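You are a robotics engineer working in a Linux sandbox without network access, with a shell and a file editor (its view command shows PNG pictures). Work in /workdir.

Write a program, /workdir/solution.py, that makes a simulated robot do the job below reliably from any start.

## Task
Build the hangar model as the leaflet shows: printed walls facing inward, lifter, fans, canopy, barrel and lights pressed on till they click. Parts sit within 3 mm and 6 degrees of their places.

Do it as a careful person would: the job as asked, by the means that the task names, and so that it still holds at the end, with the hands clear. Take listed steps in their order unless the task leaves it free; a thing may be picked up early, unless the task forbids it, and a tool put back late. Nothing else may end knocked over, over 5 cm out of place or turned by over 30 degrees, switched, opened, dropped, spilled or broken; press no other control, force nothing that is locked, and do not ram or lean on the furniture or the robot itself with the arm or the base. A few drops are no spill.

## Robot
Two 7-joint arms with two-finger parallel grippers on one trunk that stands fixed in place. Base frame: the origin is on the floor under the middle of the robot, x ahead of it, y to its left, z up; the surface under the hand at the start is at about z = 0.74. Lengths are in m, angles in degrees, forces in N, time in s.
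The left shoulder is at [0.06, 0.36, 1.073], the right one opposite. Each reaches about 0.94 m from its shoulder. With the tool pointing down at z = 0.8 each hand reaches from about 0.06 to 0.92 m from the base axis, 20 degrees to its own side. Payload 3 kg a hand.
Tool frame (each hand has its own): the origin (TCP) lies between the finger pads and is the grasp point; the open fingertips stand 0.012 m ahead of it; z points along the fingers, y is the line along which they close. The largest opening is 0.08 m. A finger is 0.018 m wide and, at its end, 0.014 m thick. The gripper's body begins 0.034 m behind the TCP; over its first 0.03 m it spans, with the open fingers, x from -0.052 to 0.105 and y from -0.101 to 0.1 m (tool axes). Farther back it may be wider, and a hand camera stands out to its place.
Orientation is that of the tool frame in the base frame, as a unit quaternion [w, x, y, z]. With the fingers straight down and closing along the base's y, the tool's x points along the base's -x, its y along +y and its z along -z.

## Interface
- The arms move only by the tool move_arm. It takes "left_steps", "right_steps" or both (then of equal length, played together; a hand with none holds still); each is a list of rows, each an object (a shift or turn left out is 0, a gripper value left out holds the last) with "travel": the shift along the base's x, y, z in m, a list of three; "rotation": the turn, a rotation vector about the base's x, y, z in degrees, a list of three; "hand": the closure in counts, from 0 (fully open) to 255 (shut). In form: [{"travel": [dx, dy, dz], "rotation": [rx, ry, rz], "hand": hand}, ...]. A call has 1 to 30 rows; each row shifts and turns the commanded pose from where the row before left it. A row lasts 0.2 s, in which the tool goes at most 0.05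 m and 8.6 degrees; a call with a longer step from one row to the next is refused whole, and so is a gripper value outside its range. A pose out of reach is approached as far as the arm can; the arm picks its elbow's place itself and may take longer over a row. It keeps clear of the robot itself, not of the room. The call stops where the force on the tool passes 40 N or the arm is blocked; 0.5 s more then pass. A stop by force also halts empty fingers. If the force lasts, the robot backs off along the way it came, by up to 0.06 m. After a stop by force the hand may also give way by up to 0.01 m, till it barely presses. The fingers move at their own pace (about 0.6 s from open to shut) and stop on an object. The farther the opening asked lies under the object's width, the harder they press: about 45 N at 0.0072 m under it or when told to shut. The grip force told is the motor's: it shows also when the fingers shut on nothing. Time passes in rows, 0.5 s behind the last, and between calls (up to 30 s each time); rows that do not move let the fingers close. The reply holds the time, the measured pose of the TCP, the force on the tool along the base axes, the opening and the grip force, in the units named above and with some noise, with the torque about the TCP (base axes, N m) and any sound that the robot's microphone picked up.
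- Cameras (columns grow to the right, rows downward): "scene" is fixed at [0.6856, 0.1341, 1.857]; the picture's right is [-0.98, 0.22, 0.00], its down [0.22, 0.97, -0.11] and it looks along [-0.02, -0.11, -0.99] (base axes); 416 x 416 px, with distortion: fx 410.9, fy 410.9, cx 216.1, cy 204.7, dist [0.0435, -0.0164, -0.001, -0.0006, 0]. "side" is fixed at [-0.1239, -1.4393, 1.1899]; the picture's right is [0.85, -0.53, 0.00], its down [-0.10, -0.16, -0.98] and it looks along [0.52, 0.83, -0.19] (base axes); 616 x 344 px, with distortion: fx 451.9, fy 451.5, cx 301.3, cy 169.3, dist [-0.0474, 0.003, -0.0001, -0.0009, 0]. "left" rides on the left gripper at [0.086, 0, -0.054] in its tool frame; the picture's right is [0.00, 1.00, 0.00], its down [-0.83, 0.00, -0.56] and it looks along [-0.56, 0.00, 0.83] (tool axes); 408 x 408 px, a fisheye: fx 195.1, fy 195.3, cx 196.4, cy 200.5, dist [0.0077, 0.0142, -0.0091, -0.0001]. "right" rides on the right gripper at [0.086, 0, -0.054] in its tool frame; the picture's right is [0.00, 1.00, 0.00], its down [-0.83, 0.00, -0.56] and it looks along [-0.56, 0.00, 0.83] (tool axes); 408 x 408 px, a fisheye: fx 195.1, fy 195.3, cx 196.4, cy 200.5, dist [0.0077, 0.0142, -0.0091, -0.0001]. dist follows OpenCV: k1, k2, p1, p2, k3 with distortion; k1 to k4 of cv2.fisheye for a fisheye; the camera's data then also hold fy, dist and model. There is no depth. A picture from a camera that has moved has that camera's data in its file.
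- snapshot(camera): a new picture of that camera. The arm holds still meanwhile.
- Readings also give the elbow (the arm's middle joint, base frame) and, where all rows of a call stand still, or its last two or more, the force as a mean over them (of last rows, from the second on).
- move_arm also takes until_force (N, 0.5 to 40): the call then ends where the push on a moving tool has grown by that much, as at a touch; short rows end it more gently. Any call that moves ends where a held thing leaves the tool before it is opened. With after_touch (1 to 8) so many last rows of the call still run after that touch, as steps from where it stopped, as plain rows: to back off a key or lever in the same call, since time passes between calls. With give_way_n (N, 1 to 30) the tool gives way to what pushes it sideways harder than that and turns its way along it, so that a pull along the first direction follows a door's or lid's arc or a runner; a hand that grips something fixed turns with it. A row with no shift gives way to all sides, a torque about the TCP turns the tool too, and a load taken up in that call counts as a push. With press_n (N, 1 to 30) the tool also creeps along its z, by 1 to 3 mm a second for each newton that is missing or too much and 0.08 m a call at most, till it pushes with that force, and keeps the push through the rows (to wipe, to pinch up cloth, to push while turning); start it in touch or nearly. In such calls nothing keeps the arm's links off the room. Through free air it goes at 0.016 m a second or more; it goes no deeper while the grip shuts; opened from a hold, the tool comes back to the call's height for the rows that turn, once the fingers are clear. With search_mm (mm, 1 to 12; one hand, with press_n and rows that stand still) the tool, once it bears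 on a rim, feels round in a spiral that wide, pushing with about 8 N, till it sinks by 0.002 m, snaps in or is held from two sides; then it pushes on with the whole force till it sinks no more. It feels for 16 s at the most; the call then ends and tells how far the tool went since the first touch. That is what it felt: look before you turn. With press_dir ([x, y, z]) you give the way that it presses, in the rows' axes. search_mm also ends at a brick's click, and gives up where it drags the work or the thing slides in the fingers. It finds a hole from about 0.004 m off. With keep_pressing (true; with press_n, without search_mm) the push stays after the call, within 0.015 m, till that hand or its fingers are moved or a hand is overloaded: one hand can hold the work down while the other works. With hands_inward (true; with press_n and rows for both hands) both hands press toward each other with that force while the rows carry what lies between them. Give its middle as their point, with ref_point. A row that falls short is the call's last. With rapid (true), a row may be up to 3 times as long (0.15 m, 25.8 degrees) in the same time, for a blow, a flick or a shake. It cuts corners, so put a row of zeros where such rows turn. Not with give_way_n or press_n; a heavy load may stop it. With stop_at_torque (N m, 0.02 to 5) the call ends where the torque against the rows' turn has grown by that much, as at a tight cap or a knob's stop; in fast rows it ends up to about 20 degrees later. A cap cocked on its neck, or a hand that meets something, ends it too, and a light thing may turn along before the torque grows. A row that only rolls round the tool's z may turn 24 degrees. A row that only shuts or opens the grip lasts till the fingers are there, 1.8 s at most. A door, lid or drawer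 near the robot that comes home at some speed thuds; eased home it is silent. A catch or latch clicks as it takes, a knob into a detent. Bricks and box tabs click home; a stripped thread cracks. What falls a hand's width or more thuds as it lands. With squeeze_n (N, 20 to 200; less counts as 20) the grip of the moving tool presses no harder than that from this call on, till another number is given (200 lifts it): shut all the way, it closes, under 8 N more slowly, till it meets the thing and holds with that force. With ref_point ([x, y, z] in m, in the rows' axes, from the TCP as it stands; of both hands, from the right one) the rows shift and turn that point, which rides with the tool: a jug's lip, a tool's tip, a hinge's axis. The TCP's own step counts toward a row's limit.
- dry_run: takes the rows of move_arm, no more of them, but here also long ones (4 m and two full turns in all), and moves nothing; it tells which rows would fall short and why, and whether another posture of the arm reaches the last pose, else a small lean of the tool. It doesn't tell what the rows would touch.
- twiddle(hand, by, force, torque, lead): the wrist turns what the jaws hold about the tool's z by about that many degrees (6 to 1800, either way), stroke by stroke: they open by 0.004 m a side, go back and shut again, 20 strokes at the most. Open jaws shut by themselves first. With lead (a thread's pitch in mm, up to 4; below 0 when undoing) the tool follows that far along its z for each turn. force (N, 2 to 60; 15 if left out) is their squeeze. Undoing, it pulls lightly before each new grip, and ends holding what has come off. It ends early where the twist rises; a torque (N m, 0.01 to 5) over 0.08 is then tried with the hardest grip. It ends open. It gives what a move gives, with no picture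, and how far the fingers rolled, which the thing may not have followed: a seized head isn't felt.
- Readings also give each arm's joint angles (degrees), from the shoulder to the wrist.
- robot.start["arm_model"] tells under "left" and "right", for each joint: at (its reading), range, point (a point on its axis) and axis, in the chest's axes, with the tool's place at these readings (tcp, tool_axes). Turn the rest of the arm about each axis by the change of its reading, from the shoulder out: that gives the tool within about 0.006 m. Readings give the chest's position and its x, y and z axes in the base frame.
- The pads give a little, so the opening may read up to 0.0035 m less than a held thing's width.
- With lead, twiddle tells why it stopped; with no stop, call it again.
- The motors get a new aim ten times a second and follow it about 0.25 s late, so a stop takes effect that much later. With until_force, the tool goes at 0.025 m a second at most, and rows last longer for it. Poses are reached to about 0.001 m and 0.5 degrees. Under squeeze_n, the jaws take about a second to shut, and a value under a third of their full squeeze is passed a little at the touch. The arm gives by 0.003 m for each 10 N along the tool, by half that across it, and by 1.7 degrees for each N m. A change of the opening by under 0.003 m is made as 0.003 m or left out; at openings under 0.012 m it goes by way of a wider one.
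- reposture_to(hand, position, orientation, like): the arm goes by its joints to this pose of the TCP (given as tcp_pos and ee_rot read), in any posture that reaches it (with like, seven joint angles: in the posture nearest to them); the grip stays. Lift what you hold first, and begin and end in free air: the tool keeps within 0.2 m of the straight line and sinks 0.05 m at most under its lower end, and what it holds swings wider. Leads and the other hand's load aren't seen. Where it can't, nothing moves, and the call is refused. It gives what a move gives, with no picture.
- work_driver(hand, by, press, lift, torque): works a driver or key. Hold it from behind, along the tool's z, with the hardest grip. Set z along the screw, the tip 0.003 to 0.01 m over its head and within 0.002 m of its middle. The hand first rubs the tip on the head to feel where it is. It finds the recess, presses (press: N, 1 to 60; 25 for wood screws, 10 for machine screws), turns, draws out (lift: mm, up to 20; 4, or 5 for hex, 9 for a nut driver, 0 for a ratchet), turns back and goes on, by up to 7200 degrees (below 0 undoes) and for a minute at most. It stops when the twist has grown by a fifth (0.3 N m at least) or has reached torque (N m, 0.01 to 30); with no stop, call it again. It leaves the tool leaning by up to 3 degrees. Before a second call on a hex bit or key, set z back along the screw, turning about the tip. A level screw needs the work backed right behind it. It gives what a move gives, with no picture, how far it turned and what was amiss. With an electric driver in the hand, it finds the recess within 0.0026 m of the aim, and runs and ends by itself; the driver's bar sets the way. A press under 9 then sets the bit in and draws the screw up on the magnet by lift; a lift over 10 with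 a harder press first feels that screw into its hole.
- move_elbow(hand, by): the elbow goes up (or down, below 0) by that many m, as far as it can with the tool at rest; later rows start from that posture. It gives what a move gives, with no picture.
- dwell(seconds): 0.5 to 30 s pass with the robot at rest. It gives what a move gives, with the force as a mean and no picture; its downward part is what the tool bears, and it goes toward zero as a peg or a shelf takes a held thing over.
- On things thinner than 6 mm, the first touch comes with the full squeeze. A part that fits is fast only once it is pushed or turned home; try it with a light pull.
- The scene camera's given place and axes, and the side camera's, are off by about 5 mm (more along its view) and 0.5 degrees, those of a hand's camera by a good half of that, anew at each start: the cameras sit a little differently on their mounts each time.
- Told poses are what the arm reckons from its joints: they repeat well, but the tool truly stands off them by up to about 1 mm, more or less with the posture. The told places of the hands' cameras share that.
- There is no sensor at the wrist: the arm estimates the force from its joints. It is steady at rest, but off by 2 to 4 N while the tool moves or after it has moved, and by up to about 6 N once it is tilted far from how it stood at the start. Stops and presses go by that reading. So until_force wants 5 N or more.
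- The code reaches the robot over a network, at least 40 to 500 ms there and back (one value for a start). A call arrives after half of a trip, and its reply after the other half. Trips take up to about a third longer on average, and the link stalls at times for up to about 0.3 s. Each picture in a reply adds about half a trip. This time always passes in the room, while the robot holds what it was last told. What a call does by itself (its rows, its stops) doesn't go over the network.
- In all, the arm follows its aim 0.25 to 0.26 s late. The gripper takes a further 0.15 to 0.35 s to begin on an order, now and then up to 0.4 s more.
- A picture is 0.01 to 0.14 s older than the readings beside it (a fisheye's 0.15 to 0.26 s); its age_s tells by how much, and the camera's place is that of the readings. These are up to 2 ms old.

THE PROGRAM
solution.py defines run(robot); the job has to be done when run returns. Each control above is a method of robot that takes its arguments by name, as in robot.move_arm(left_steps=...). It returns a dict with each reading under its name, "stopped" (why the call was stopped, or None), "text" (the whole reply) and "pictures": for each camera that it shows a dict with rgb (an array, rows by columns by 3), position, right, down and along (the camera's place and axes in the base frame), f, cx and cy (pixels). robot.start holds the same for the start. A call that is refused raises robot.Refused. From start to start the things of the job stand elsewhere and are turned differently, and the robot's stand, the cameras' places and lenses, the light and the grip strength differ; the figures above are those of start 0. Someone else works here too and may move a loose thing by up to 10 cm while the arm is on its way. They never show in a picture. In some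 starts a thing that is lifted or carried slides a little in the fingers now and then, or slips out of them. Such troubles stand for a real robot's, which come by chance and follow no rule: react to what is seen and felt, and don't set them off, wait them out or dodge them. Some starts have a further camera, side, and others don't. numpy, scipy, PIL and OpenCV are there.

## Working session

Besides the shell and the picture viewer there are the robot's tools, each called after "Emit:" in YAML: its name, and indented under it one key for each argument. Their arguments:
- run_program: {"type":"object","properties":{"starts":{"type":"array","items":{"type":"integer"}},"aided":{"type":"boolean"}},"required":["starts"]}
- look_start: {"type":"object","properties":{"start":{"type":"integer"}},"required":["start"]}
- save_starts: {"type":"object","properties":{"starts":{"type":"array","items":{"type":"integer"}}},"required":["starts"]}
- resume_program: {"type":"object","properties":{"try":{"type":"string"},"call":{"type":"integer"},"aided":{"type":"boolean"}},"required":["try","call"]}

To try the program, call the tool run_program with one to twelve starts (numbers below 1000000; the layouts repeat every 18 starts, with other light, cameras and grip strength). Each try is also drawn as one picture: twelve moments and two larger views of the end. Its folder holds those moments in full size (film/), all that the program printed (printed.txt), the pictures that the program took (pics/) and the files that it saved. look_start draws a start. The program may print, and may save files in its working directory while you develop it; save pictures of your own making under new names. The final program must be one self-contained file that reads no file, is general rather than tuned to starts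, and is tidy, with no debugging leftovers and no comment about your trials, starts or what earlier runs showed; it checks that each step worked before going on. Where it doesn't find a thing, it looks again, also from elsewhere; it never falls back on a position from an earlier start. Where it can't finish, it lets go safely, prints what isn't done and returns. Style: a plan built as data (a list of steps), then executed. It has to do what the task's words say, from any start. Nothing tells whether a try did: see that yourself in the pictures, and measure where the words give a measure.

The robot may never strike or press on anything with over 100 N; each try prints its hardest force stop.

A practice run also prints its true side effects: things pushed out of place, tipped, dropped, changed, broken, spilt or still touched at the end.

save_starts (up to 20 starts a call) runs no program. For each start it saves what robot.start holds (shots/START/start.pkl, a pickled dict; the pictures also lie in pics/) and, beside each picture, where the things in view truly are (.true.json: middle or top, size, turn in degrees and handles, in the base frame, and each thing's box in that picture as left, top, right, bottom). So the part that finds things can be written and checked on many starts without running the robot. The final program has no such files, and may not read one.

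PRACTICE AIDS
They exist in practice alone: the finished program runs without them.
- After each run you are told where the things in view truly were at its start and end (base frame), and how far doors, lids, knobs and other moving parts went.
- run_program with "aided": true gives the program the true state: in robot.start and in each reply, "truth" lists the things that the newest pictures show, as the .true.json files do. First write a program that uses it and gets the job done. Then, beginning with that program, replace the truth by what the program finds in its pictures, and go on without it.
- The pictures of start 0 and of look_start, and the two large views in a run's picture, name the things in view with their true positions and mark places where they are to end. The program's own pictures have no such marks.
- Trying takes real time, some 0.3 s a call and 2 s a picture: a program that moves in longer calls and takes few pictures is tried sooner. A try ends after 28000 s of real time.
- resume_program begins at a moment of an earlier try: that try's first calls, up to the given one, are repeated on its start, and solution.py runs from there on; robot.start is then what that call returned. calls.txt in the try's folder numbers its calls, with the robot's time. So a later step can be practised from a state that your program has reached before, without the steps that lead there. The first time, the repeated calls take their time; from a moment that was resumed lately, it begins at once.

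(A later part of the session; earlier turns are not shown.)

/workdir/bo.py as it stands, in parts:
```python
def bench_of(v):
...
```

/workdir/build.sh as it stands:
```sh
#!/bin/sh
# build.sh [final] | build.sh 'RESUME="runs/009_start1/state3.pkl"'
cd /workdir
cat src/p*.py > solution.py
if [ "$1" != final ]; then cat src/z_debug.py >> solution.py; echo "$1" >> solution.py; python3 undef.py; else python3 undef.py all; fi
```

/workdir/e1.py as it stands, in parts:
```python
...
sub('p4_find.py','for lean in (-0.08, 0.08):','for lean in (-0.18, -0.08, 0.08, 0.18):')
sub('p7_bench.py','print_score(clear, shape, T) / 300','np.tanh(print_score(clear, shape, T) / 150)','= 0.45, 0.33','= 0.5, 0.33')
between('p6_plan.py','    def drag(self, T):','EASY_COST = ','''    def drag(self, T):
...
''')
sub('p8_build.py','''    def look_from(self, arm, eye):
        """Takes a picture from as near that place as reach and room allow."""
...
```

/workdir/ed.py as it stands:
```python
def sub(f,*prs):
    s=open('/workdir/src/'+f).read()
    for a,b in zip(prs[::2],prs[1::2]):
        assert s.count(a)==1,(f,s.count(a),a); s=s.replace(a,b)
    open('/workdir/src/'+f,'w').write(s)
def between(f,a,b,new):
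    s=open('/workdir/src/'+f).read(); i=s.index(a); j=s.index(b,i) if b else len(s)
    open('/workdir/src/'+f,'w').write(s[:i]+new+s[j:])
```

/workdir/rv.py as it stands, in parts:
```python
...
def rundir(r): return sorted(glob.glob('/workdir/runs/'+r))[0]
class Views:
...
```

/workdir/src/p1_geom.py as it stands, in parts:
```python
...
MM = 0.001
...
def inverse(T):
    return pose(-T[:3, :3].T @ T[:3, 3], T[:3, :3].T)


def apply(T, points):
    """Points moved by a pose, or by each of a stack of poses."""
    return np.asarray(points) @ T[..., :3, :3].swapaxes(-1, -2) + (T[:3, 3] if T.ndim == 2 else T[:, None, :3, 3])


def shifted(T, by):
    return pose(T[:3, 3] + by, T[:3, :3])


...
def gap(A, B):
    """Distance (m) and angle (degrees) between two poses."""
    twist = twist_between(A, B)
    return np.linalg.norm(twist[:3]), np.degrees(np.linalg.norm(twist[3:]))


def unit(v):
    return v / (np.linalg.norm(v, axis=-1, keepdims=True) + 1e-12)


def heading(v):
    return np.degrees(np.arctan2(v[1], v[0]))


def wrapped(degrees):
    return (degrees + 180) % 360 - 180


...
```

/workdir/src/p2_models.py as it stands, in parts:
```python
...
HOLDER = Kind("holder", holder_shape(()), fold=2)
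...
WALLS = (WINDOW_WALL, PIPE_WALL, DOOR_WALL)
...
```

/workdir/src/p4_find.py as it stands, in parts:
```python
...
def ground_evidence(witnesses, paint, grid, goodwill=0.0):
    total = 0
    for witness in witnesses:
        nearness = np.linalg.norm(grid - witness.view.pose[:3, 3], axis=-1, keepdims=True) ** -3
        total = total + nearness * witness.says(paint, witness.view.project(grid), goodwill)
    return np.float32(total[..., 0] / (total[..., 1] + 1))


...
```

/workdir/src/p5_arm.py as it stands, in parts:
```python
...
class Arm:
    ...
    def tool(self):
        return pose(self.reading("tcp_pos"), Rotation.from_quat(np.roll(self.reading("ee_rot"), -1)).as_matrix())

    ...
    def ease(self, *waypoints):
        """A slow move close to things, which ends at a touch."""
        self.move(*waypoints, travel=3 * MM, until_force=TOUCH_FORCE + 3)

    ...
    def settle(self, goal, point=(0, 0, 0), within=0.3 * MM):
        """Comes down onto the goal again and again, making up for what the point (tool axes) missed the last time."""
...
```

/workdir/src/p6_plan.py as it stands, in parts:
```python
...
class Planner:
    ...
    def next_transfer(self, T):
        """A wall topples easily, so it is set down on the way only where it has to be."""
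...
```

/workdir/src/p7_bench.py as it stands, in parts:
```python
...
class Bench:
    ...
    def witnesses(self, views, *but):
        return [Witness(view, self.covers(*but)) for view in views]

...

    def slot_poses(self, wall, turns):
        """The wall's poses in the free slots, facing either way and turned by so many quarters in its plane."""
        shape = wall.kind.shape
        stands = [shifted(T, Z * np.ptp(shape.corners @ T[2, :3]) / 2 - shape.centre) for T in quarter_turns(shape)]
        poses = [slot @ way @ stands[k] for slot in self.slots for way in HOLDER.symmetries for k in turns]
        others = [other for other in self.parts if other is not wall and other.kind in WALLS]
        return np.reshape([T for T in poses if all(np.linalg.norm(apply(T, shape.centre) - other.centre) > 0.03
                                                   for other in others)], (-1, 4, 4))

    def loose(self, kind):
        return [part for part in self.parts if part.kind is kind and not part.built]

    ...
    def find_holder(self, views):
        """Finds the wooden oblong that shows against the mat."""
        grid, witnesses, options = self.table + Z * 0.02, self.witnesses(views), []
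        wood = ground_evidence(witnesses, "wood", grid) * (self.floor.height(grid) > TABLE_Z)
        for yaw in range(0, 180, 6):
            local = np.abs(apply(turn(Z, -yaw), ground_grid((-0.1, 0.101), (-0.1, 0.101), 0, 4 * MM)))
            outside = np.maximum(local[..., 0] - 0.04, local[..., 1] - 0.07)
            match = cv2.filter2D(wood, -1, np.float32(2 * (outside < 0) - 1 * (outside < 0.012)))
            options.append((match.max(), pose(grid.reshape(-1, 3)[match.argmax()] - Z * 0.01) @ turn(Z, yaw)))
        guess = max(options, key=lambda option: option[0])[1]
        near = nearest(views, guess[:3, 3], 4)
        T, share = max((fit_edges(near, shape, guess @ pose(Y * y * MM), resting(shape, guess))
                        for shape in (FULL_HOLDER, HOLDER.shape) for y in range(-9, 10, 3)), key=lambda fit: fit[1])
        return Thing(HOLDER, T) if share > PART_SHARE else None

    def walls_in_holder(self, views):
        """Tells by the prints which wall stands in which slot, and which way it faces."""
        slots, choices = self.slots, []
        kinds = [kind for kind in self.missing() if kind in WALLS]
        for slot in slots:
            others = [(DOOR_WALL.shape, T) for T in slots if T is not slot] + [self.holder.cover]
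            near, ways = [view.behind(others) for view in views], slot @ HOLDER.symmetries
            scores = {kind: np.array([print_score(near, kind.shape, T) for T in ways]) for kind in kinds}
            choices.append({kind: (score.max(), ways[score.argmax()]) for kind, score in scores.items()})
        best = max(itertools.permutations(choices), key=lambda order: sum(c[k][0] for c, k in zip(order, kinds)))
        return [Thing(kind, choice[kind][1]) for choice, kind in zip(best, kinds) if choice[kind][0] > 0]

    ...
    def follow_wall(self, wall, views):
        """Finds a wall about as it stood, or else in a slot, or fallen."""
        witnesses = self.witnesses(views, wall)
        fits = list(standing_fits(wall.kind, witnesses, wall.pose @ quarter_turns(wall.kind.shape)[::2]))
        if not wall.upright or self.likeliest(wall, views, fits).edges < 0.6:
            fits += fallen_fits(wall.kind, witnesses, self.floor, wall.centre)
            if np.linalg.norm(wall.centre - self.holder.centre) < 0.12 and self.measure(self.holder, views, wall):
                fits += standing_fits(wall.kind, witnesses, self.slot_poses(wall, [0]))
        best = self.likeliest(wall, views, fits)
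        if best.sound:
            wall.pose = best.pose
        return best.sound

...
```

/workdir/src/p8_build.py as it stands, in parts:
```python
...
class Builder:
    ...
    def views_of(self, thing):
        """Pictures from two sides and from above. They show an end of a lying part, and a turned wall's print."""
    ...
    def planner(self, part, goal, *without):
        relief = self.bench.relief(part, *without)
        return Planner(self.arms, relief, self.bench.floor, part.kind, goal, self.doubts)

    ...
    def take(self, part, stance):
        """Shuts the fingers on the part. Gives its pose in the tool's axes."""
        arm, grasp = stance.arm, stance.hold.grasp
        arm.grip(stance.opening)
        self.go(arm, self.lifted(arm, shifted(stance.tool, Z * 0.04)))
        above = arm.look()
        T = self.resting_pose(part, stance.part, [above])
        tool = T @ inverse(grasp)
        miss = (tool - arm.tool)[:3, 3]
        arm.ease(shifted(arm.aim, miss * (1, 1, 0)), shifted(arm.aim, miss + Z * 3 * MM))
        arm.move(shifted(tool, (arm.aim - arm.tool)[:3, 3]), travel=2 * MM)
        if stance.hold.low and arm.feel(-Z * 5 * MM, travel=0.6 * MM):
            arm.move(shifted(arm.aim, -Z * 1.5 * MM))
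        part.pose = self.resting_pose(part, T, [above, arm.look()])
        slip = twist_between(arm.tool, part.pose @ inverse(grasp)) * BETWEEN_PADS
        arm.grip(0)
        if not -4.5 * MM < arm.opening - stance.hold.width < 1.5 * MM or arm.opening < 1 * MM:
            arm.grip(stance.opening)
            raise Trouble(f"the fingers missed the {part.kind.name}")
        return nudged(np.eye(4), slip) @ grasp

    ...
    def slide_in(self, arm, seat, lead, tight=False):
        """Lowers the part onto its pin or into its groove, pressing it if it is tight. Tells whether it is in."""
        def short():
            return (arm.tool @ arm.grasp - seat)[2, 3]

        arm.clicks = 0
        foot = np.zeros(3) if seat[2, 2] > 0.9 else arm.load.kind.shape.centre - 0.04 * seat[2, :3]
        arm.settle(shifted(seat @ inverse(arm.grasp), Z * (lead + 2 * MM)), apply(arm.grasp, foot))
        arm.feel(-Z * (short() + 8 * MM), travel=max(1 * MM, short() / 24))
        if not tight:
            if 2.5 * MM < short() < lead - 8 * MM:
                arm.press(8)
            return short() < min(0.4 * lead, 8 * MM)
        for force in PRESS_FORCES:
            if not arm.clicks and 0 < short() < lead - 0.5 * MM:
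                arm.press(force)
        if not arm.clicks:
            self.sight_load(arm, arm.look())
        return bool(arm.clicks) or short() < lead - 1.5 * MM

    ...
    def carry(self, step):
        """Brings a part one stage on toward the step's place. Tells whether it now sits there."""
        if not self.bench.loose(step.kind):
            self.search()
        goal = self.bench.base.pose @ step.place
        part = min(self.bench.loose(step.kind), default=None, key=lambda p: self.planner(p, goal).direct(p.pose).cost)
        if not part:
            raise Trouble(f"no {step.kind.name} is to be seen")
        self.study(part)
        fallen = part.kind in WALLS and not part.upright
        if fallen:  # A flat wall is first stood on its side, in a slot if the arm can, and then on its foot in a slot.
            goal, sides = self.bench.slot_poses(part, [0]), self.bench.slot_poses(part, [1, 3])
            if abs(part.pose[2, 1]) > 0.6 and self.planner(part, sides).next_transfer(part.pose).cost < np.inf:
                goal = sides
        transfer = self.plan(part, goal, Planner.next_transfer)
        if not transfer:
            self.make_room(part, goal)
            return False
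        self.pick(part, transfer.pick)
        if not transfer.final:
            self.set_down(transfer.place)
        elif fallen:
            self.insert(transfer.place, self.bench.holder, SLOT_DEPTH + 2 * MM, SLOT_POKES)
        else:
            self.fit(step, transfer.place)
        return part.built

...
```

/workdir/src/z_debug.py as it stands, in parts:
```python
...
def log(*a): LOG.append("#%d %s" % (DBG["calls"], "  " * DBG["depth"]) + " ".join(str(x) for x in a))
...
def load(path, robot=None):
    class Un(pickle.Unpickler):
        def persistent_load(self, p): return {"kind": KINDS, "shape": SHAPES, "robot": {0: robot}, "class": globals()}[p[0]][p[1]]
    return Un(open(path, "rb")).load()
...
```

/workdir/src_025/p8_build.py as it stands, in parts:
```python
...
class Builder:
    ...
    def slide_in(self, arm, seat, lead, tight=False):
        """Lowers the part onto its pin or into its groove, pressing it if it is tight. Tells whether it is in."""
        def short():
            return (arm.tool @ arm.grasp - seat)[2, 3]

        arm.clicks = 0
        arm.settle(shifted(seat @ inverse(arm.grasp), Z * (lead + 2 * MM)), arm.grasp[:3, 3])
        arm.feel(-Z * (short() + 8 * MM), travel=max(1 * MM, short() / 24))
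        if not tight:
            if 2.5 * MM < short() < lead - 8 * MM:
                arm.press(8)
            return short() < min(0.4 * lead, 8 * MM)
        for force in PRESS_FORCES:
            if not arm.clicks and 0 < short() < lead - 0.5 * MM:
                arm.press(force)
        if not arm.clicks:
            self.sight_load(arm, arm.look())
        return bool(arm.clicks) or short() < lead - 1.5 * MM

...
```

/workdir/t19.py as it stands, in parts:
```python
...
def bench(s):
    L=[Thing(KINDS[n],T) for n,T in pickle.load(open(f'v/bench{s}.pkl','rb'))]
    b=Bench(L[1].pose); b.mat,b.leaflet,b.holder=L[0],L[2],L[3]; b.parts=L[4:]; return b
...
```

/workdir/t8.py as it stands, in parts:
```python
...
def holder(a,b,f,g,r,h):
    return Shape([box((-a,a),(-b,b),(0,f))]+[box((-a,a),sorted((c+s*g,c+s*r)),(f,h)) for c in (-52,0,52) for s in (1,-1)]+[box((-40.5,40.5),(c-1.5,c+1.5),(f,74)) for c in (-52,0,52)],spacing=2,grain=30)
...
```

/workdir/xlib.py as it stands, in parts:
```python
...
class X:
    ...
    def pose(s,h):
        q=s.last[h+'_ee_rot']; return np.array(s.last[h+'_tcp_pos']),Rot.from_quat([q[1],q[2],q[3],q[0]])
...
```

```bash
cd /workdir && grep -n -A32 "the gripper\|^HAND\|^PALM" src/p2_models.py | sed -n 1,60p; grep -n "SLOTS\|def holder" -A6 src/p2_models.py | head -30
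```

```text
152:# ---------------------------------------------------------------- the gripper (mm, tool axes)
153-
154-def tapered(*ends):
155-    """A body between two rectangles, each given as its xs, ys and z."""
156-    return Solid(*([(x, y, z) for x, y in rectangle(xs, ys)] for xs, ys, z in ends))
157-
158-
159-def finger_shape(side):
160-    def section(inner, outer, half_width, z):
161-        return (-half_width, half_width), (inner * side, outer * side), z
162-    return Shape([tapered(section(0, 14, 9, 12), section(0, 16, 9.5, -6)),
163-                  tapered(section(5, 16, 9.5, -6), section(12, 27, 10.5, -24)),
164-                  tapered(section(4, 27, 10.5, -24), section(4, 27, 10.5, -36))], spacing=4, grain=6)
165-
166-
167-PAD_CENTRE, FINGERTIP = 3.5 * MM, 12 * MM
168-FINGERS = {side: finger_shape(side) for side in (1, -1)}
169:PALM = Shape([box((-20, 20), (-101, 101), (-108, -34))], spacing=20, grain=20)
170:HAND = Shape([tapered(((-19, 19), (-101, 101), -34), ((-32, 32), (-101, 101), -108)),
171-              box((-52, -22), (-16, 16), (-81, -44)),
172-              slab([(76, -60), (94, -48), (112, -69), (92, -84)], 14),
173-              slab([(28, -88), (80, -64), (92, -84), (30, -104)], 10)], spacing=6, grain=8)
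174-WRIST = Shape([box((-60, 60), (-90, 90), (-170, -112)), box((-60, 60), (-60, 60), (-290, -170))], spacing=15, grain=25)
175-BODY_POINTS = np.float32(np.vstack([HAND.corners, HAND.edge, HAND.skin, WRIST.edge, WRIST.skin]))
176-SIGHT_LINE = np.outer(np.linspace(0.2, 1, 30), (0.086, 0, -0.054))
177-JOINT_POINTS = np.vstack([circle(75 * np.cos(a), -75 * np.sin(a), n=12) for a in (0, 0.5, 1, 1.4)]) * MM
178-
179-
180-def finger_points(*openings):
181-    return np.vstack([points + Y * side * opening / 2 for side, shape in FINGERS.items()
182-                      for points in (shape.corners, shape.edge, shape.skin) for opening in openings])
183-
184-
185-def gripper_covers(tool, opening):
186-    return [(PALM, tool)] + [(shape, tool @ pose(Y * side * opening / 2)) for side, shape in FINGERS.items()]
7:SLOTS = (-52, 0, 52)
8-RING_CENTRE, RING_RADIUS = (20, -24), 53.8
9-
10-
11-def on_top(xs, ys, z, tint, paint):
12-    return Mark([(x, y, z) for x, y in rectangle(xs, ys)], tint, paint=paint)
13-
--
71:def holder_shape(filled):
72:    ridges = [box((-40, 40), sorted((y + 2 * s, y + 9 * s)), (6, 20), "wood") for y in SLOTS for s in (1, -1)]
73-    walls = [box((-40.5, 40.5), (y - 1.5, y + 1.5), (6, 74)) for y in filled]
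74-    return Shape([box((-40, 40), (-70, 70), (0, 6), "wood")] + ridges + walls, spacing=2, grain=6)
75-
76-
77-def leaflet_shape():
78-    profile = [(0, 0), (193, 0), (193, 265), (158, 265), (0, 8)]
--
133:FULL_HOLDER = holder_shape(SLOTS)
134-BARREL = Kind("barrel", Shape([cylinder(10.9, (0, 30), "red")], grain=2),
135-              [Grip((0, 0, 18), 21.5), Grip((0, 0, 15), 30, Z, 0.5)], (Z, X, -Z), ROUND)
136-HULL = Kind("lifter", hull_shape(), [Grip((-9, 0, 12), 32), Grip((9, 0, 12), 32, cost=0.3)])
137-FAN = Kind("fan", fan_shape(), [Grip((0, 0, 7), 20.5), Grip((0, 0, 6.4), 12.8, Z, 0.5)], (Z, X, -Z), ROUND)
138-CANOPY = Kind("canopy", canopy_shape(), [Grip((0, 0, 7), 20), Grip((0, 0, 6), 26, X, 0.6)], (Z, X, Y, -X, -Y, -Z))
139-PILLAR = Kind("pillar", pillar_shape(),
```

```bash
cd /workdir && cp -r src src_033 && cat ed.py && python3 - <<'E'
from ed import *
sub('p8_build.py','''        if fallen:  # A flat wall is first stood on its side, in a slot if the arm can, and then on its foot in a slot.
            goal, sides = self.bench.slot_poses(part, [0]), self.bench.slot_poses(part, [1, 3])
            if abs(part.pose[2, 1]) > 0.6 and self.planner(part, sides).next_transfer(part.pose).cost < np.inf:
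                goal = sides
''','''        if fallen:  # It is first stood in the holder again.
            self.bench.follow_holder(self.views_of(self.bench.holder))
            goal = self.bench.free_slots(part)
''',
'''        miss = (tool - arm.tool)[:3, 3]
        arm.ease(shifted(arm.aim, miss * (1, 1, 0)), shifted(arm.aim, miss + Z * 3 * MM))
''','''        miss, back = (tool - arm.tool)[:3, 3], unit(Z - tool[2, 1] * tool[:3, 1])
        arm.ease(shifted(arm.aim, miss - back * miss[2] / back[2]), shifted(arm.aim, miss + back * 3 * MM))
''',
'''        foot = np.zeros(3) if seat[2, 2] > 0.9 else arm.load.kind.shape.centre - 0.04 * seat[2, :3]
        arm.settle(shifted(seat @ inverse(arm.grasp), Z * (lead + 2 * MM)), apply(arm.grasp, foot))
''','''        arm.settle(shifted(seat @ inverse(arm.grasp), Z * (lead + 2 * MM)), arm.grasp[:3, 3])
''')
between('p7_bench.py','    def slot_poses(self, wall, turns):','    def loose(self, kind):','''    def free_slots(self, wall):
        """The wall's poses in the slots that no other wall takes up, facing either way."""
        others = [other.centre for other in self.parts if other is not wall and other.kind in WALLS]
        poses = [slot @ HOLDER.symmetries for slot in self.slots
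                 if all(np.linalg.norm(apply(slot, wall.kind.shape.centre) - other) > 0.03 for other in others)]
        return np.reshape(poses, (-1, 4, 4))

''')
sub('p7_bench.py','self.slot_poses(wall, [0])','self.free_slots(wall)',
'''        wood = ground_evidence(witnesses, "wood", grid)''','''        wood = ground_evidence(witnesses, "wood", grid)''',
'''self.table + Z * 0.02, self.witnesses(views), []''','''self.table + Z * 0.02, self.witnesses(views, self.holder), []''',
'''    def walls_in_holder(self, views):''','''    def follow_holder(self, views):
        """Finds the holder anew, which a fallen wall may have pushed, and with it the walls that stand in it."""
        seen = self.find_holder(views)
        if seen:
            T = min(seen.pose @ HOLDER.symmetries, key=lambda S: gap(S, self.holder.pose)[1])
            for wall in self.parts:
                if wall.kind in WALLS and any(gap(wall.pose, slot)[0] < 0.02 for slot in self.slots):
                    wall.pose = T @ inverse(self.holder.pose) @ wall.pose
            self.holder.pose = T

    def walls_in_holder(self, views):''')
E
grep -n "quarter_turns\|slot_poses" src/*.py; cat src/p4_find.py | sed -n 1,400p
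```

```text
def sub(f,*prs):
    s=open('/workdir/src/'+f).read()
    for a,b in zip(prs[::2],prs[1::2]):
        assert s.count(a)==1,(f,s.count(a),a); s=s.replace(a,b)
    open('/workdir/src/'+f,'w').write(s)
def between(f,a,b,new):
    s=open('/workdir/src/'+f).read(); i=s.index(a); j=s.index(b,i) if b else len(s)
    open('/workdir/src/'+f,'w').write(s[:i]+new+s[j:])
src/p4_find.py:360:        for S in T @ quarter_turns(shape):
src/p4_find.py:367:def quarter_turns(shape):
src/p7_bench.py:192:        fits = list(standing_fits(wall.kind, witnesses, wall.pose @ quarter_turns(wall.kind.shape)[::2]))


# ---------------------------------------------------------------- finding the base

TABLE_Z = 0.74
PLATE_Z = TABLE_Z + 0.026


def ground_grid(xs, ys, z, cell):
    x, y = np.meshgrid(np.arange(*xs, cell), np.arange(*ys, cell), indexing="ij")
    return np.stack([x, y, np.full(x.shape, z)], -1)


def square_round(centre, half):
    return ground_grid(centre[0] + np.array([-half, half]), centre[1] + np.array([-half, half]), 0, 3 * MM)


def level_at(z, slack=1 * MM, lean=0.003):
    return lambda T: np.r_[(T[2, 3] - z) / slack, T[2, :2] / lean]


def peaks(image, spacing, count):
    """Flat indices of the highest local maxima above zero."""
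    tops = np.flatnonzero((image >= cv2.dilate(image, np.ones((2 * spacing + 1,) * 2))) & (image > 0))
    return tops[np.argsort(-image.ravel()[tops])[:count]]


def find_base(view):
    """Finds the plate by its yellow ring and white arrow. Gives its pose, or None."""
    cell, eye = 1.5 * MM, view.pose[:3, 3]
    grid = ground_grid(eye[0] + np.array([-0.4, 0.4]), eye[1] + np.array([-0.4, 0.4]), PLATE_Z, cell)
    pixels = view.project(grid)
    yellow = np.log(sample(view.rgb, pixels) + 30) @ np.float32([0.5, 0.5, -1])
    lines = np.clip(cv2.GaussianBlur(yellow, (0, 0), 1) - cv2.GaussianBlur(yellow, (0, 0), 5), -0.05, 0.05)
    ring = cv2.circle(np.zeros((81, 81), np.float32), (40, 40), round(RING_RADIUS * MM / cell), 1, 1)
    arrow = np.array([(88, -29, 0), (88, -19, 0), (92, -24, 0), (97, -24, 0), (92, -41, 0), (92, -7, 0)]) * MM
    for centre in grid.reshape(-1, 3)[peaks(cv2.filter2D(lines * view.framed(pixels), -1, ring), 10, 3)]:
        guesses = [pose(centre) @ turn(Z, yaw) @ pose(-np.r_[RING_CENTRE, 0] * MM) for yaw in range(360)]
        white = np.log(sample(view.rgb, view.project(np.array([apply(T, arrow) for T in guesses]))).min(-1) + 30)
        T, _ = fit_edges([view], BASE.shape, guesses[(white @ [1, 1, 1, 1, -2, -2]).argmax()],
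                         level_at(PLATE_Z, 1 * MM, 0.001), (6, 4, 3))
        T, share = fit_edges([view], BASE.shape, T)
        if share > BASE_SHARE:
            return T
    return None


BASE_SHARE = 0.36


def calibrate(views, base):
    """The camera's true place on its mount, from views of the plate. Gives it with the plate's pose."""
    fits = [fit_edges([view], BASE.shape, base, reaches=(8, 6, 4, 3, 2, 1.5, 1.5)) for view in views]
    seen = [(view.pose, inverse(view.pose) @ T) for view, (T, share) in zip(views, fits) if share > BASE_SHARE]
    if len(seen) < 4:
        return None

    def residuals(x):
        correction, T = nudged(np.eye(4), x[:6]), nudged(base, x[6:])
        misses = [twist_between(T, told @ correction @ plate) / np.repeat([0.4 * MM, 0.002], 3) for told, plate in seen]
        return np.concatenate(misses + [x[:6] / np.repeat([4 * MM, 0.008], 3), level_at(PLATE_Z)(T)])

    best = least_squares(residuals, np.zeros(12), x_scale=MM, loss="soft_l1", f_scale=2)
    return (nudged(np.eye(4), best.x[:6]), nudged(base, best.x[6:])) if np.abs(best.fun).mean() < 2 else None


# ---------------------------------------------------------------- finding the parts

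@dataclass(eq=False)
class Thing:
    kind: Kind
    pose: np.ndarray
    built: bool = False

    @property
    def centre(self):
        return apply(self.pose, self.kind.shape.centre)

    @property
    def upright(self):
        return self.pose[2, 2] > 0.99 and abs(self.pose[2, 0]) < 0.025

    @property
    def cover(self):
        return self.kind.shape, self.pose

    def overlaps(self, other):
        T, cores = inverse(other.pose) @ self.pose, [solid.corners.mean(0) for solid in self.kind.shape.solids]
        return any(other.kind.shape.distance(apply(T, points)).min() < depth
                   for points, depth in ((self.kind.shape.skin, -3 * MM), (cores, 0)))


class Floor:
    """The table with the level slabs that lie on it."""

    def __init__(self, slabs):
        self.slabs = [(inverse(slab.pose), slab.kind.shape.solids[0].corners.max(0), slab.pose[2, 3]) for slab in slabs]

    def height(self, points):
        z = np.full(points.shape[:-1], TABLE_Z)
        for back, half, top in self.slabs:
            local = np.abs(apply(back, points))
            z[(local[..., 0] < half[0]) & (local[..., 1] < half[1])] = top
        return z

    def lowered(self, points, poses):
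        """The poses raised or lowered till the points just touch."""
        placed, poses = apply(poses, points), poses.copy()
        poses[..., 2, 3] += (self.height(placed) - placed[..., 2]).max(-1)
        return poses

    def rests(self, shape, T):
        """How the thing may lie at about this pose: level or, across a step, leaning."""
        ground = self.height(apply(T, shape.edge))
        found = [self.lowered(shape.edge, T)]
        if np.ptp(ground) == 0:
            return found
        middle = np.average(shape.skin, 0, np.linalg.norm(shape.patch, axis=1))
        outward = unit(shape.edge[ground < ground.max()].mean(0) - shape.edge[ground == ground.max()].mean(0))
        ways = [np.zeros(3)] + [turn(Z, a)[:3, 0] for a in range(0, 360, 30)]
        for weight in (middle, middle + outward * 0.15 * shape.radius):
            T = found[0]
            for step in [3 * MM] * 6 + [1 * MM] * 4:
                poses = np.array([swung(T, way * step / shape.radius, apply(T, middle)) for way in ways])
                poses = self.lowered(shape.edge, poses)
                T = poses[apply(poses, [weight])[:, 0, 2].argmin()]
            if all(gap(T, other)[1] > 2 for other in found):
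                found.append(T)
        return found


def resting(shape, T, slack=1):
    """A prior that keeps the height, within some slack, and unless the thing leans its tilt."""
    up, height = T[2, :3], apply(T, shape.centre)[2]
    play = 1 if np.abs(up).max() > 0.9999 else 8
    spread = 0.15 * MM * np.r_[slack, [play / shape.radius / 4] * 2]
    return lambda S: np.r_[apply(S, shape.centre)[2] - height, S[:2, :3] @ up] / spread


class Witness:
    """A view's evidence for the paints of a shape, with what is known to be something else left out."""

    def __init__(self, view, covers):
        self.view, self.covers = view.behind(covers), [cover for cover in covers if cover[0] is not MAT.shape]
        mask = view.mask(self.covers)
        self.masks = cv2.merge([mask, 0.6 * mask + 0.4 * view.mask([])])

    def sees(self, point):
        return sample(self.masks, self.view.project(point)[None, None])[0, 0, 0] > 0.5

    def says(self, paint, pixels, goodwill):
        """For each pixel: the evidence, with the goodwill added where it is in sight, and the pixel's weight."""
        said = sample(self.masks, pixels)
        said[..., 0] *= sample(self.view.evidence(paint), pixels) + goodwill
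        return said


def ground_evidence(witnesses, paint, grid, goodwill=0.0):
    total = 0
    for witness in witnesses:
        nearness = np.linalg.norm(grid - witness.view.pose[:3, 3], axis=-1, keepdims=True) ** -3
        total = total + nearness * witness.says(paint, witness.view.project(grid), goodwill)
    return np.float32(total[..., 0] / (total[..., 1] + 1))


def paint_score(witnesses, shape, poses, count=None, but=None, goodwill=0.0):
    """For each pose: the evidence summed over the shape's pixels, and the number of these pixels."""
    chosen = np.random.default_rng(0).permutation(len(shape.skin))[:count]
    total = np.zeros((len(poses), 2))
    for paint in set(shape.paint[chosen]) - {None, but}:
        index = chosen[shape.paint[chosen] == paint]
        for witness in witnesses:
            to_camera = np.float32(inverse(witness.view.pose) @ poses)
            points = apply(to_camera, np.float32(shape.skin[index]))
            facing = -(np.float32(shape.patch[index]) @ to_camera[:, :3, :3].swapaxes(1, 2) * points).sum(-1)
            area = np.maximum(facing, 0) * (points ** 2).sum(-1) ** -1.5 * witness.view.focal.prod()
            total += (witness.says(paint, witness.view.pixels(points), goodwill) * area[..., None]).sum(1)
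    return total.T * len(shape.skin) / len(chosen)


def paint_share(witnesses, shape, T):
    """The mean evidence over the shape's pixels. Iron doesn't count, since any shadow looks like it."""
    score, area = paint_score(witnesses, shape, T[None], but="iron")[:, 0]
    return score / (area + 10)


def spun(poses, angles, pivots, places):
    """Poses turned about upright lines through the pivots, which then go to the places."""
    moves = np.tile(np.eye(4), (len(angles), 1, 1))
    moves[:, :3, :3] = Rotation.from_rotvec(np.outer(angles, Z)).as_matrix()
    moves[:, :2, 3] = (places - (moves[:, :3, :3] @ pivots[..., None])[..., 0])[:, :2]
    return moves @ poses


def differs(kind, A, B):
    shape, angle = kind.shape, gap(A, B)[1]
    if A[:3, 2] @ B[:3, 2] > 0.9:
        angle = abs(wrapped(angle * kind.fold)) / kind.fold
    return angle > 35 or np.linalg.norm(apply(A, shape.centre) - apply(B, shape.centre)) > 0.015


def distinct(kind, poses, scores, count):
    kept = []
    for k in np.argsort(-scores)[:400]:
        if scores[k] > 0 and len(kept) < count and all(differs(kind, poses[k], T) for T in kept):
            kept.append(poses[k])
    return kept


def guesses(kind, up, witnesses, floor, grid, count, rng):
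    """Poses with this axis up that fit the paints, drawn at random from where the paints show and then improved."""
    shape = kind.shape
    rest = swung(np.eye(4), swing_onto(up, Z), shape.centre)
    rest[2, 3] -= apply(rest, shape.corners)[:, 2].min()
    skin, facing = apply(rest, shape.skin), np.where(np.isin(shape.paint, ("dark", None)), -1, unit(shape.patch) @ up)
    upward = facing > facing.max() - 0.5
    middle = apply(rest, shape.centre) * (1, 1, 0)
    foot = apply(inverse(rest), [middle] if shape.radius < 0.05 else apply(rest, shape.corners) * (1, 1, 0))
    drawn = []
    for paint in sorted(set(shape.paint[upward])):
        points = skin[upward & (shape.paint == paint)]
        cells = np.dstack([grid[..., :2], floor.height(grid) + 0.9 * points[:, 2].mean()])
        shown = np.maximum(ground_evidence(witnesses, paint, cells, 0.3), 0) ** 3
        odds = np.float64(shown / (cv2.GaussianBlur(shown, (0, 0), 5) + 0.05)).ravel() + 1e-9
        places = rng.choice(cells.reshape(-1, 3), count * int(100 + 5 * shape.radius / MM), p=odds / odds.sum())
        drawn.append(spun(rest, rng.uniform(0, 2 * np.pi, len(places)), rng.choice(points, len(places)), places))
    poses = floor.lowered(foot, np.concatenate(drawn))
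    score, area = paint_score(witnesses, shape, poses, 80, goodwill=0.5)
    poses = np.array(distinct(kind, poses, score / np.sqrt(area + 50), count))
    for step in (6, 6, 4, 3, 2, 1.2, 0.8) * (len(poses) > 0):
        tries = np.repeat(poses, 24, 0)
        noise = rng.normal(0, step * MM, (len(tries), 3)) * (np.arange(len(tries)) % 24 > 0)[:, None]
        pivots = apply(tries, [shape.centre])[:, 0]
        tries = floor.lowered(foot, spun(tries, 2 * noise[:, 2] / shape.radius, pivots, pivots + noise))
        scores = paint_score(witnesses, shape, tries, 200)[0].reshape(-1, 24)
        poses = tries[24 * np.arange(len(poses)) + scores.argmax(1)]
    return list(poses)


@dataclass
class Sighting:
    pose: np.ndarray
    paint: float
    edges: float

    @property
    def quality(self):
        return self.paint + 2 * self.edges

    @property
    def sound(self):
        return self.quality > 0.85 and self.edges > 0.25

    @property
    def convincing(self):
        return self.sound and self.paint > 0.2


NO_SIGHTING = Sighting(np.eye(4), 0, 0)
PLAIN = 1.6


def sighting_near(kind, witnesses, floor, place):
    """The likeliest pose of a thing of the kind that lies at about this place."""
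    shape, rng, grid = kind.shape, np.random.default_rng(1), square_round(place, 0.012 + kind.shape.radius / 2)
    poses = np.array([T for up in kind.ups for T in guesses(kind, up, witnesses, floor, grid, 10, rng)])
    if not len(poses):
        return NO_SIGHTING
    score = paint_score(witnesses, shape, poses, goodwill=0.1)[0]
    for other, T in witnesses[0].covers:
        score *= other.distance(apply(inverse(T) @ poses, shape.skin[::8])).min(1) > -3 * MM
    kept = [rest for T in distinct(kind, poses, score - 0.5 * score.max(), 12) for rest in floor.rests(shape, T)]
    return judged(kind, witnesses[:3], floor, kept) if kept else NO_SIGHTING


def sightings(kind, witnesses, floor, grid, count=1):
    """What is to be seen at the places where the kind's main paint shows most, the best first."""
    shape, found = kind.shape, []
    paint = Counter(paint for paint in shape.paint if paint not in SHADOWY).most_common(1)[0][0]
    levels = np.array([np.dstack([grid[..., :2], floor.height(grid) + 0.85 * height])
                       for height in {round(np.ptp(shape.corners @ up), 3) for up in kind.ups}])
    shown = np.array([cv2.GaussianBlur(ground_evidence(witnesses, paint, level, 0.15), (3, 3), 0) for level in levels])
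    for cell in zip(*np.unravel_index(peaks(shown.max(0), 6, 4 + 3 * count), grid.shape[:2])):
        place = levels[(shown.argmax(0)[cell], *cell)]
        near = sorted((witness for witness in witnesses if witness.sees(place)),
                      key=lambda witness: np.linalg.norm(witness.view.pose[:3, 3] - place))
        if near and not any(seen.quality > PLAIN and shape.distance(apply(inverse(seen.pose), place)) < 6 * MM
                            for seen in found):
            found.append(sighting_near(kind, near[:4], floor, place))
    return sorted(found, key=lambda seen: -seen.quality)


def socket_evidence(views, T):
    """How strongly the views show a hole in the middle of a round part's underside; below 0 where it is blank."""
    total = 0.0
    for view in views:
        facing = unit(T[:3, 3] - view.pose[:3, 3]) @ T[:3, 2]
        hole, rim = (view.colours(apply(T, np.vstack([circle(r, 0, n=12) for r in radii]) * MM)).sum(1)
                     for radii in ((0.8, 1.8), (4.5, 5.5)))
        if facing > 0.25 and len(hole) == len(rim) == 24:
            total += facing * min(1 - np.percentile(hole, 20) / np.median(rim) - 0.1, 0.1)
    return total


def refits(views, floor, shape, T):
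    """Fits from poses nearby, and with one side of the thing propped up; that freedom is docked from the share."""
    ways = [turn(Z, angle)[:3, 0] * MM for angle in range(0, 360, 45)]
    beside = [shifted(T, 2.5 * way) for way in ways]
    propped = [floor.lowered(shape.edge, swung(T, way * rise / shape.radius, apply(T, shape.centre)))
               for way in ways for rise in (4, 9)]
    for poses, slack, docked in ((beside, 1, 0), (propped, 5, 0.1)):
        S, share = max((fit_edges(views, shape, S, resting(shape, S, slack)) for S in poses), key=lambda fit: fit[1])
        yield S, share - docked


def judged(kind, witnesses, floor, poses):
    """Fits each pose to the edges. Gives the result that explains the pictures best."""
    shape, views = kind.shape, [witness.view for witness in witnesses]

    def reverse(T):
        return swung(T, np.pi * T[:3, 0], apply(T, shape.centre))

    if kind is PILLAR:
        poses = [T @ turn(Z, a) for T in poses for a in (range(0, 90, 15) if T[2, 2] > 0.9 else [0])]
    fits = [fit_edges(views, shape, T, resting(shape, T), (4, 3, 2, 1.5)) for T in poses]
    T, share = max(fits, key=lambda fit: fit[1])
    if 0.2 < share < 0.55:
        fits += refits(views, floor, shape, T)
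    if kind is BARREL:
        fits = [(max(T, reverse(T), key=lambda S: socket_evidence(views, S)), share) for T, share in fits]
    elif kind.fold == ROUND:
        T = reverse(max(fits, key=lambda fit: fit[1])[0])
        fits.append(fit_edges(views, shape, T, resting(shape, T), (2, 1.5)))
    score, area = paint_score(witnesses, shape, np.array([T for T, _ in fits]))
    T, share = fits[np.argmax(0.5 * score / (area.max() + 1) + [share for _, share in fits])]
    return Sighting(T, paint_share(witnesses, shape, T), share)


def standing_fits(kind, witnesses, poses):
    """Fits for a wall that stands at about one of the poses. Those in which it leans otherwise count less."""
    shape, views = kind.shape, [witness.view for witness in witnesses]
    for T, slide in itertools.product(poses, (0, -6, 6)):
        along = unit(np.cross(T[:3, 1], Z))
        T = shifted(T, along * slide * MM)
        yield fit_edges(views, shape, T, resting(shape, T))
        for lean in (-0.18, -0.08, 0.08, 0.18):
            S = swung(T, along * lean, apply(T, shape.centre) - Z * 0.035)
            S, share = fit_edges(views, shape, S, reaches=(10, 8, 6, 4, 3, 2, 1.5))
            yield S, share - 0.06


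def fallen_fits(kind, witnesses, floor, place):
    """Fits for a wall that has fallen near this place, where it may lean on anything."""
    shape, rng, views = kind.shape, np.random.default_rng(1), [witness.view for witness in witnesses]
    for T in [T for up in kind.ups for T in guesses(kind, up, witnesses, floor, square_round(place, 0.15), 6, rng)]:
        for step in np.linspace(8, 1, 12) * MM:
            tries = [T] + [shifted(swung(T, 1.5 * noise[:3] / shape.radius, apply(T, shape.centre)), noise[3:])
                           for noise in rng.normal(0, step, (40, 6))]
            T = tries[paint_score(witnesses, shape, np.array(tries), 400)[0].argmax()]
        for S in T @ quarter_turns(shape):
            S, share = fit_edges(views, shape, S, reaches=(12, 10, 8, 6, 4, 3, 2, 1.5))
            flat = swung(S, swing_onto(S[:3, 1] * np.sign(S[2, 1]), Z), apply(S, shape.centre))
            flat = floor.lowered(shape.corners, flat)
            yield flat if np.less(gap(S, flat), (3 * MM, 2.5)).all() else S, share


def quarter_turns(shape):
    return np.array([swung(np.eye(4), Y * k * np.pi / 2, shape.centre) for k in range(4)])
```

```bash
cd /workdir; diff src_033/p8_build.py src/p8_build.py; diff src_033/p7_bench.py src/p7_bench.py; cat bo.py; ./build.sh
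```

```text
288,289c288,289
<         miss = (tool - arm.tool)[:3, 3]
<         arm.ease(shifted(arm.aim, miss * (1, 1, 0)), shifted(arm.aim, miss + Z * 3 * MM))
---
>         miss, back = (tool - arm.tool)[:3, 3], unit(Z - tool[2, 1] * tool[:3, 1])
>         arm.ease(shifted(arm.aim, miss - back * miss[2] / back[2]), shifted(arm.aim, miss + back * 3 * MM))
367,368c367
<         foot = np.zeros(3) if seat[2, 2] > 0.9 else arm.load.kind.shape.centre - 0.04 * seat[2, :3]
<         arm.settle(shifted(seat @ inverse(arm.grasp), Z * (lead + 2 * MM)), apply(arm.grasp, foot))
---
>         arm.settle(shifted(seat @ inverse(arm.grasp), Z * (lead + 2 * MM)), arm.grasp[:3, 3])
444,447c443,445
<         if fallen:  # A flat wall is first stood on its side, in a slot if the arm can, and then on its foot in a slot.
<             goal, sides = self.bench.slot_poses(part, [0]), self.bench.slot_poses(part, [1, 3])
<             if abs(part.pose[2, 1]) > 0.6 and self.planner(part, sides).next_transfer(part.pose).cost < np.inf:
<                 goal = sides
---
>         if fallen:  # It is first stood in the holder again.
>             self.bench.follow_holder(self.views_of(self.bench.holder))
>             goal = self.bench.free_slots(part)
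71,78c71,76
<     def slot_poses(self, wall, turns):
<         """The wall's poses in the free slots, facing either way and turned by so many quarters in its plane."""
<         shape = wall.kind.shape
<         stands = [shifted(T, Z * np.ptp(shape.corners @ T[2, :3]) / 2 - shape.centre) for T in quarter_turns(shape)]
<         poses = [slot @ way @ stands[k] for slot in self.slots for way in HOLDER.symmetries for k in turns]
<         others = [other for other in self.parts if other is not wall and other.kind in WALLS]
<         return np.reshape([T for T in poses if all(np.linalg.norm(apply(T, shape.centre) - other.centre) > 0.03
<                                                    for other in others)], (-1, 4, 4))
---
>     def free_slots(self, wall):
>         """The wall's poses in the slots that no other wall takes up, facing either way."""
>         others = [other.centre for other in self.parts if other is not wall and other.kind in WALLS]
>         poses = [slot @ HOLDER.symmetries for slot in self.slots
>                  if all(np.linalg.norm(apply(slot, wall.kind.shape.centre) - other) > 0.03 for other in others)]
>         return np.reshape(poses, (-1, 4, 4))
142c140
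<         grid, witnesses, options = self.table + Z * 0.02, self.witnesses(views), []
---
>         grid, witnesses, options = self.table + Z * 0.02, self.witnesses(views, self.holder), []
154a153,162
>     def follow_holder(self, views):
>         """Finds the holder anew, which a fallen wall may have pushed, and with it the walls that stand in it."""
>         seen = self.find_holder(views)
>         if seen:
>             T = min(seen.pose @ HOLDER.symmetries, key=lambda S: gap(S, self.holder.pose)[1])
>             for wall in self.parts:
>                 if wall.kind in WALLS and any(gap(wall.pose, slot)[0] < 0.02 for slot in self.slots):
>                     wall.pose = T @ inverse(self.holder.pose) @ wall.pose
>             self.holder.pose = T
> 
188c196
<                 fits += standing_fits(wall.kind, witnesses, self.slot_poses(wall, [0]))
---
>                 fits += standing_fits(wall.kind, witnesses, self.free_slots(wall))
def bench_of(v):
    b=Bench([T for k,T,_ in v.things if k is BASE][0])
    for k,T,bu in v.things:
        t=Thing(k,T.copy(),bu)
        if k is MAT: b.mat=t
        elif k is LEAFLET: b.leaflet=t
        elif k is HOLDER: b.holder=t
        elif k is not BASE: b.parts.append(t)
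    return b
```

```bash
cd /workdir && cat > t72.py <<'E'
# t72.py RUN... : follow_holder on study triples near the holder
exec(open('rv.py').read()); exec(open('bo.py').read())
import sys,re,time
for r in sys.argv[1:]:
    V=Views(r); L=open(rundir(r)+'/log.txt').read(); n=0
    for m in re.finditer(r'follow \w+ wall\S+ \S+ \S+ \S+ \S+ \[v(\d+) v(\d+) v(\d+)\]',L):
        ks=list(map(int,m.groups()))
        if ks[2]>=len(V): break
        h=[x for k in ks for x in (V.raw[k]['truth'] or []) if 'holder' in x['name']]
        if not h: continue
        c=np.array(h[-1]['centre'])
        if np.linalg.norm(V.raw[ks[2]]['tool'][:2,3]-c[:2])>0.11: continue
        views=[V[k] for k in ks]; b=bench_of(views[-1])
        if not b.holder: continue
        t0=time.time(); seen=b.find_holder(views)
        e=lambda T:"%.1f %.1f %.1f"%(*(T[:2,3]-c[:2])/MM, wrapped(2*(heading(T[:3,0])-h[-1]['yaw']))/2)
        print(r[-3:],ks[0],'old',e(b.holder.pose),'| new',e(seen.pose) if seen else None,'%.1fs'%(time.time()-t0)); n+=1
        if n>5: break
E
python3 t72.py 033_start101 033_start97 033_start104 033_start100 032_start95 032_start90
```

```text
101 125 old -0.2 0.8 0.0 | new 0.0 0.7 0.1 1.4s
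101 133 old -0.2 0.8 0.0 | new 0.2 0.6 0.1 1.3s
t97 106 old -0.6 -1.6 0.1 | new 0.2 -1.3 0.2 1.4s
t97 166 old -0.4 -1.1 0.5 | new None 1.3s
t97 172 old -0.6 -1.0 0.2 | new -0.7 -0.7 0.3 1.4s
t97 181 old -0.6 -1.0 0.2 | new None 1.4s
t97 187 old 0.1 -1.4 0.1 | new None 1.5s
t97 190 old 0.1 -1.4 0.1 | new None 1.4s
104 142 old -0.0 0.2 0.1 | new 0.2 0.4 0.0 1.4s
104 150 old -0.0 0.2 0.1 | new 0.3 0.5 -0.0 1.4s
100 154 old -0.1 0.4 -0.2 | new 0.2 0.2 0.0 1.4s
100 162 old -0.1 0.4 -0.2 | new 0.1 0.3 0.0 1.4s
100 188 old -0.6 0.7 0.0 | new -0.5 0.1 -0.5 1.4s
100 195 old 0.4 -1.5 -0.5 | new 0.1 0.2 -0.7 1.4s
t95 135 old -0.6 0.8 0.0 | new -0.0 0.6 0.1 1.4s
t95 143 old -0.6 0.8 0.0 | new -0.7 0.4 -0.3 1.3s
t95 151 old -0.6 0.8 0.0 | new None 1.2s
t95 160 old -0.6 0.8 0.0 | new -1.3 0.3 -0.3 1.0s
t95 167 old -0.4 0.1 -0.1 | new -0.8 0.4 -0.3 1.4s
t90 129 old -0.3 -0.4 -0.0 | new -0.1 -0.5 0.0 1.5s
t90 236 old -0.1 -1.0 0.2 | new 0.7 -0.3 0.0 1.5s
t90 244 old -0.1 -1.0 0.2 | new 0.4 -0.1 -0.0 1.4s
```

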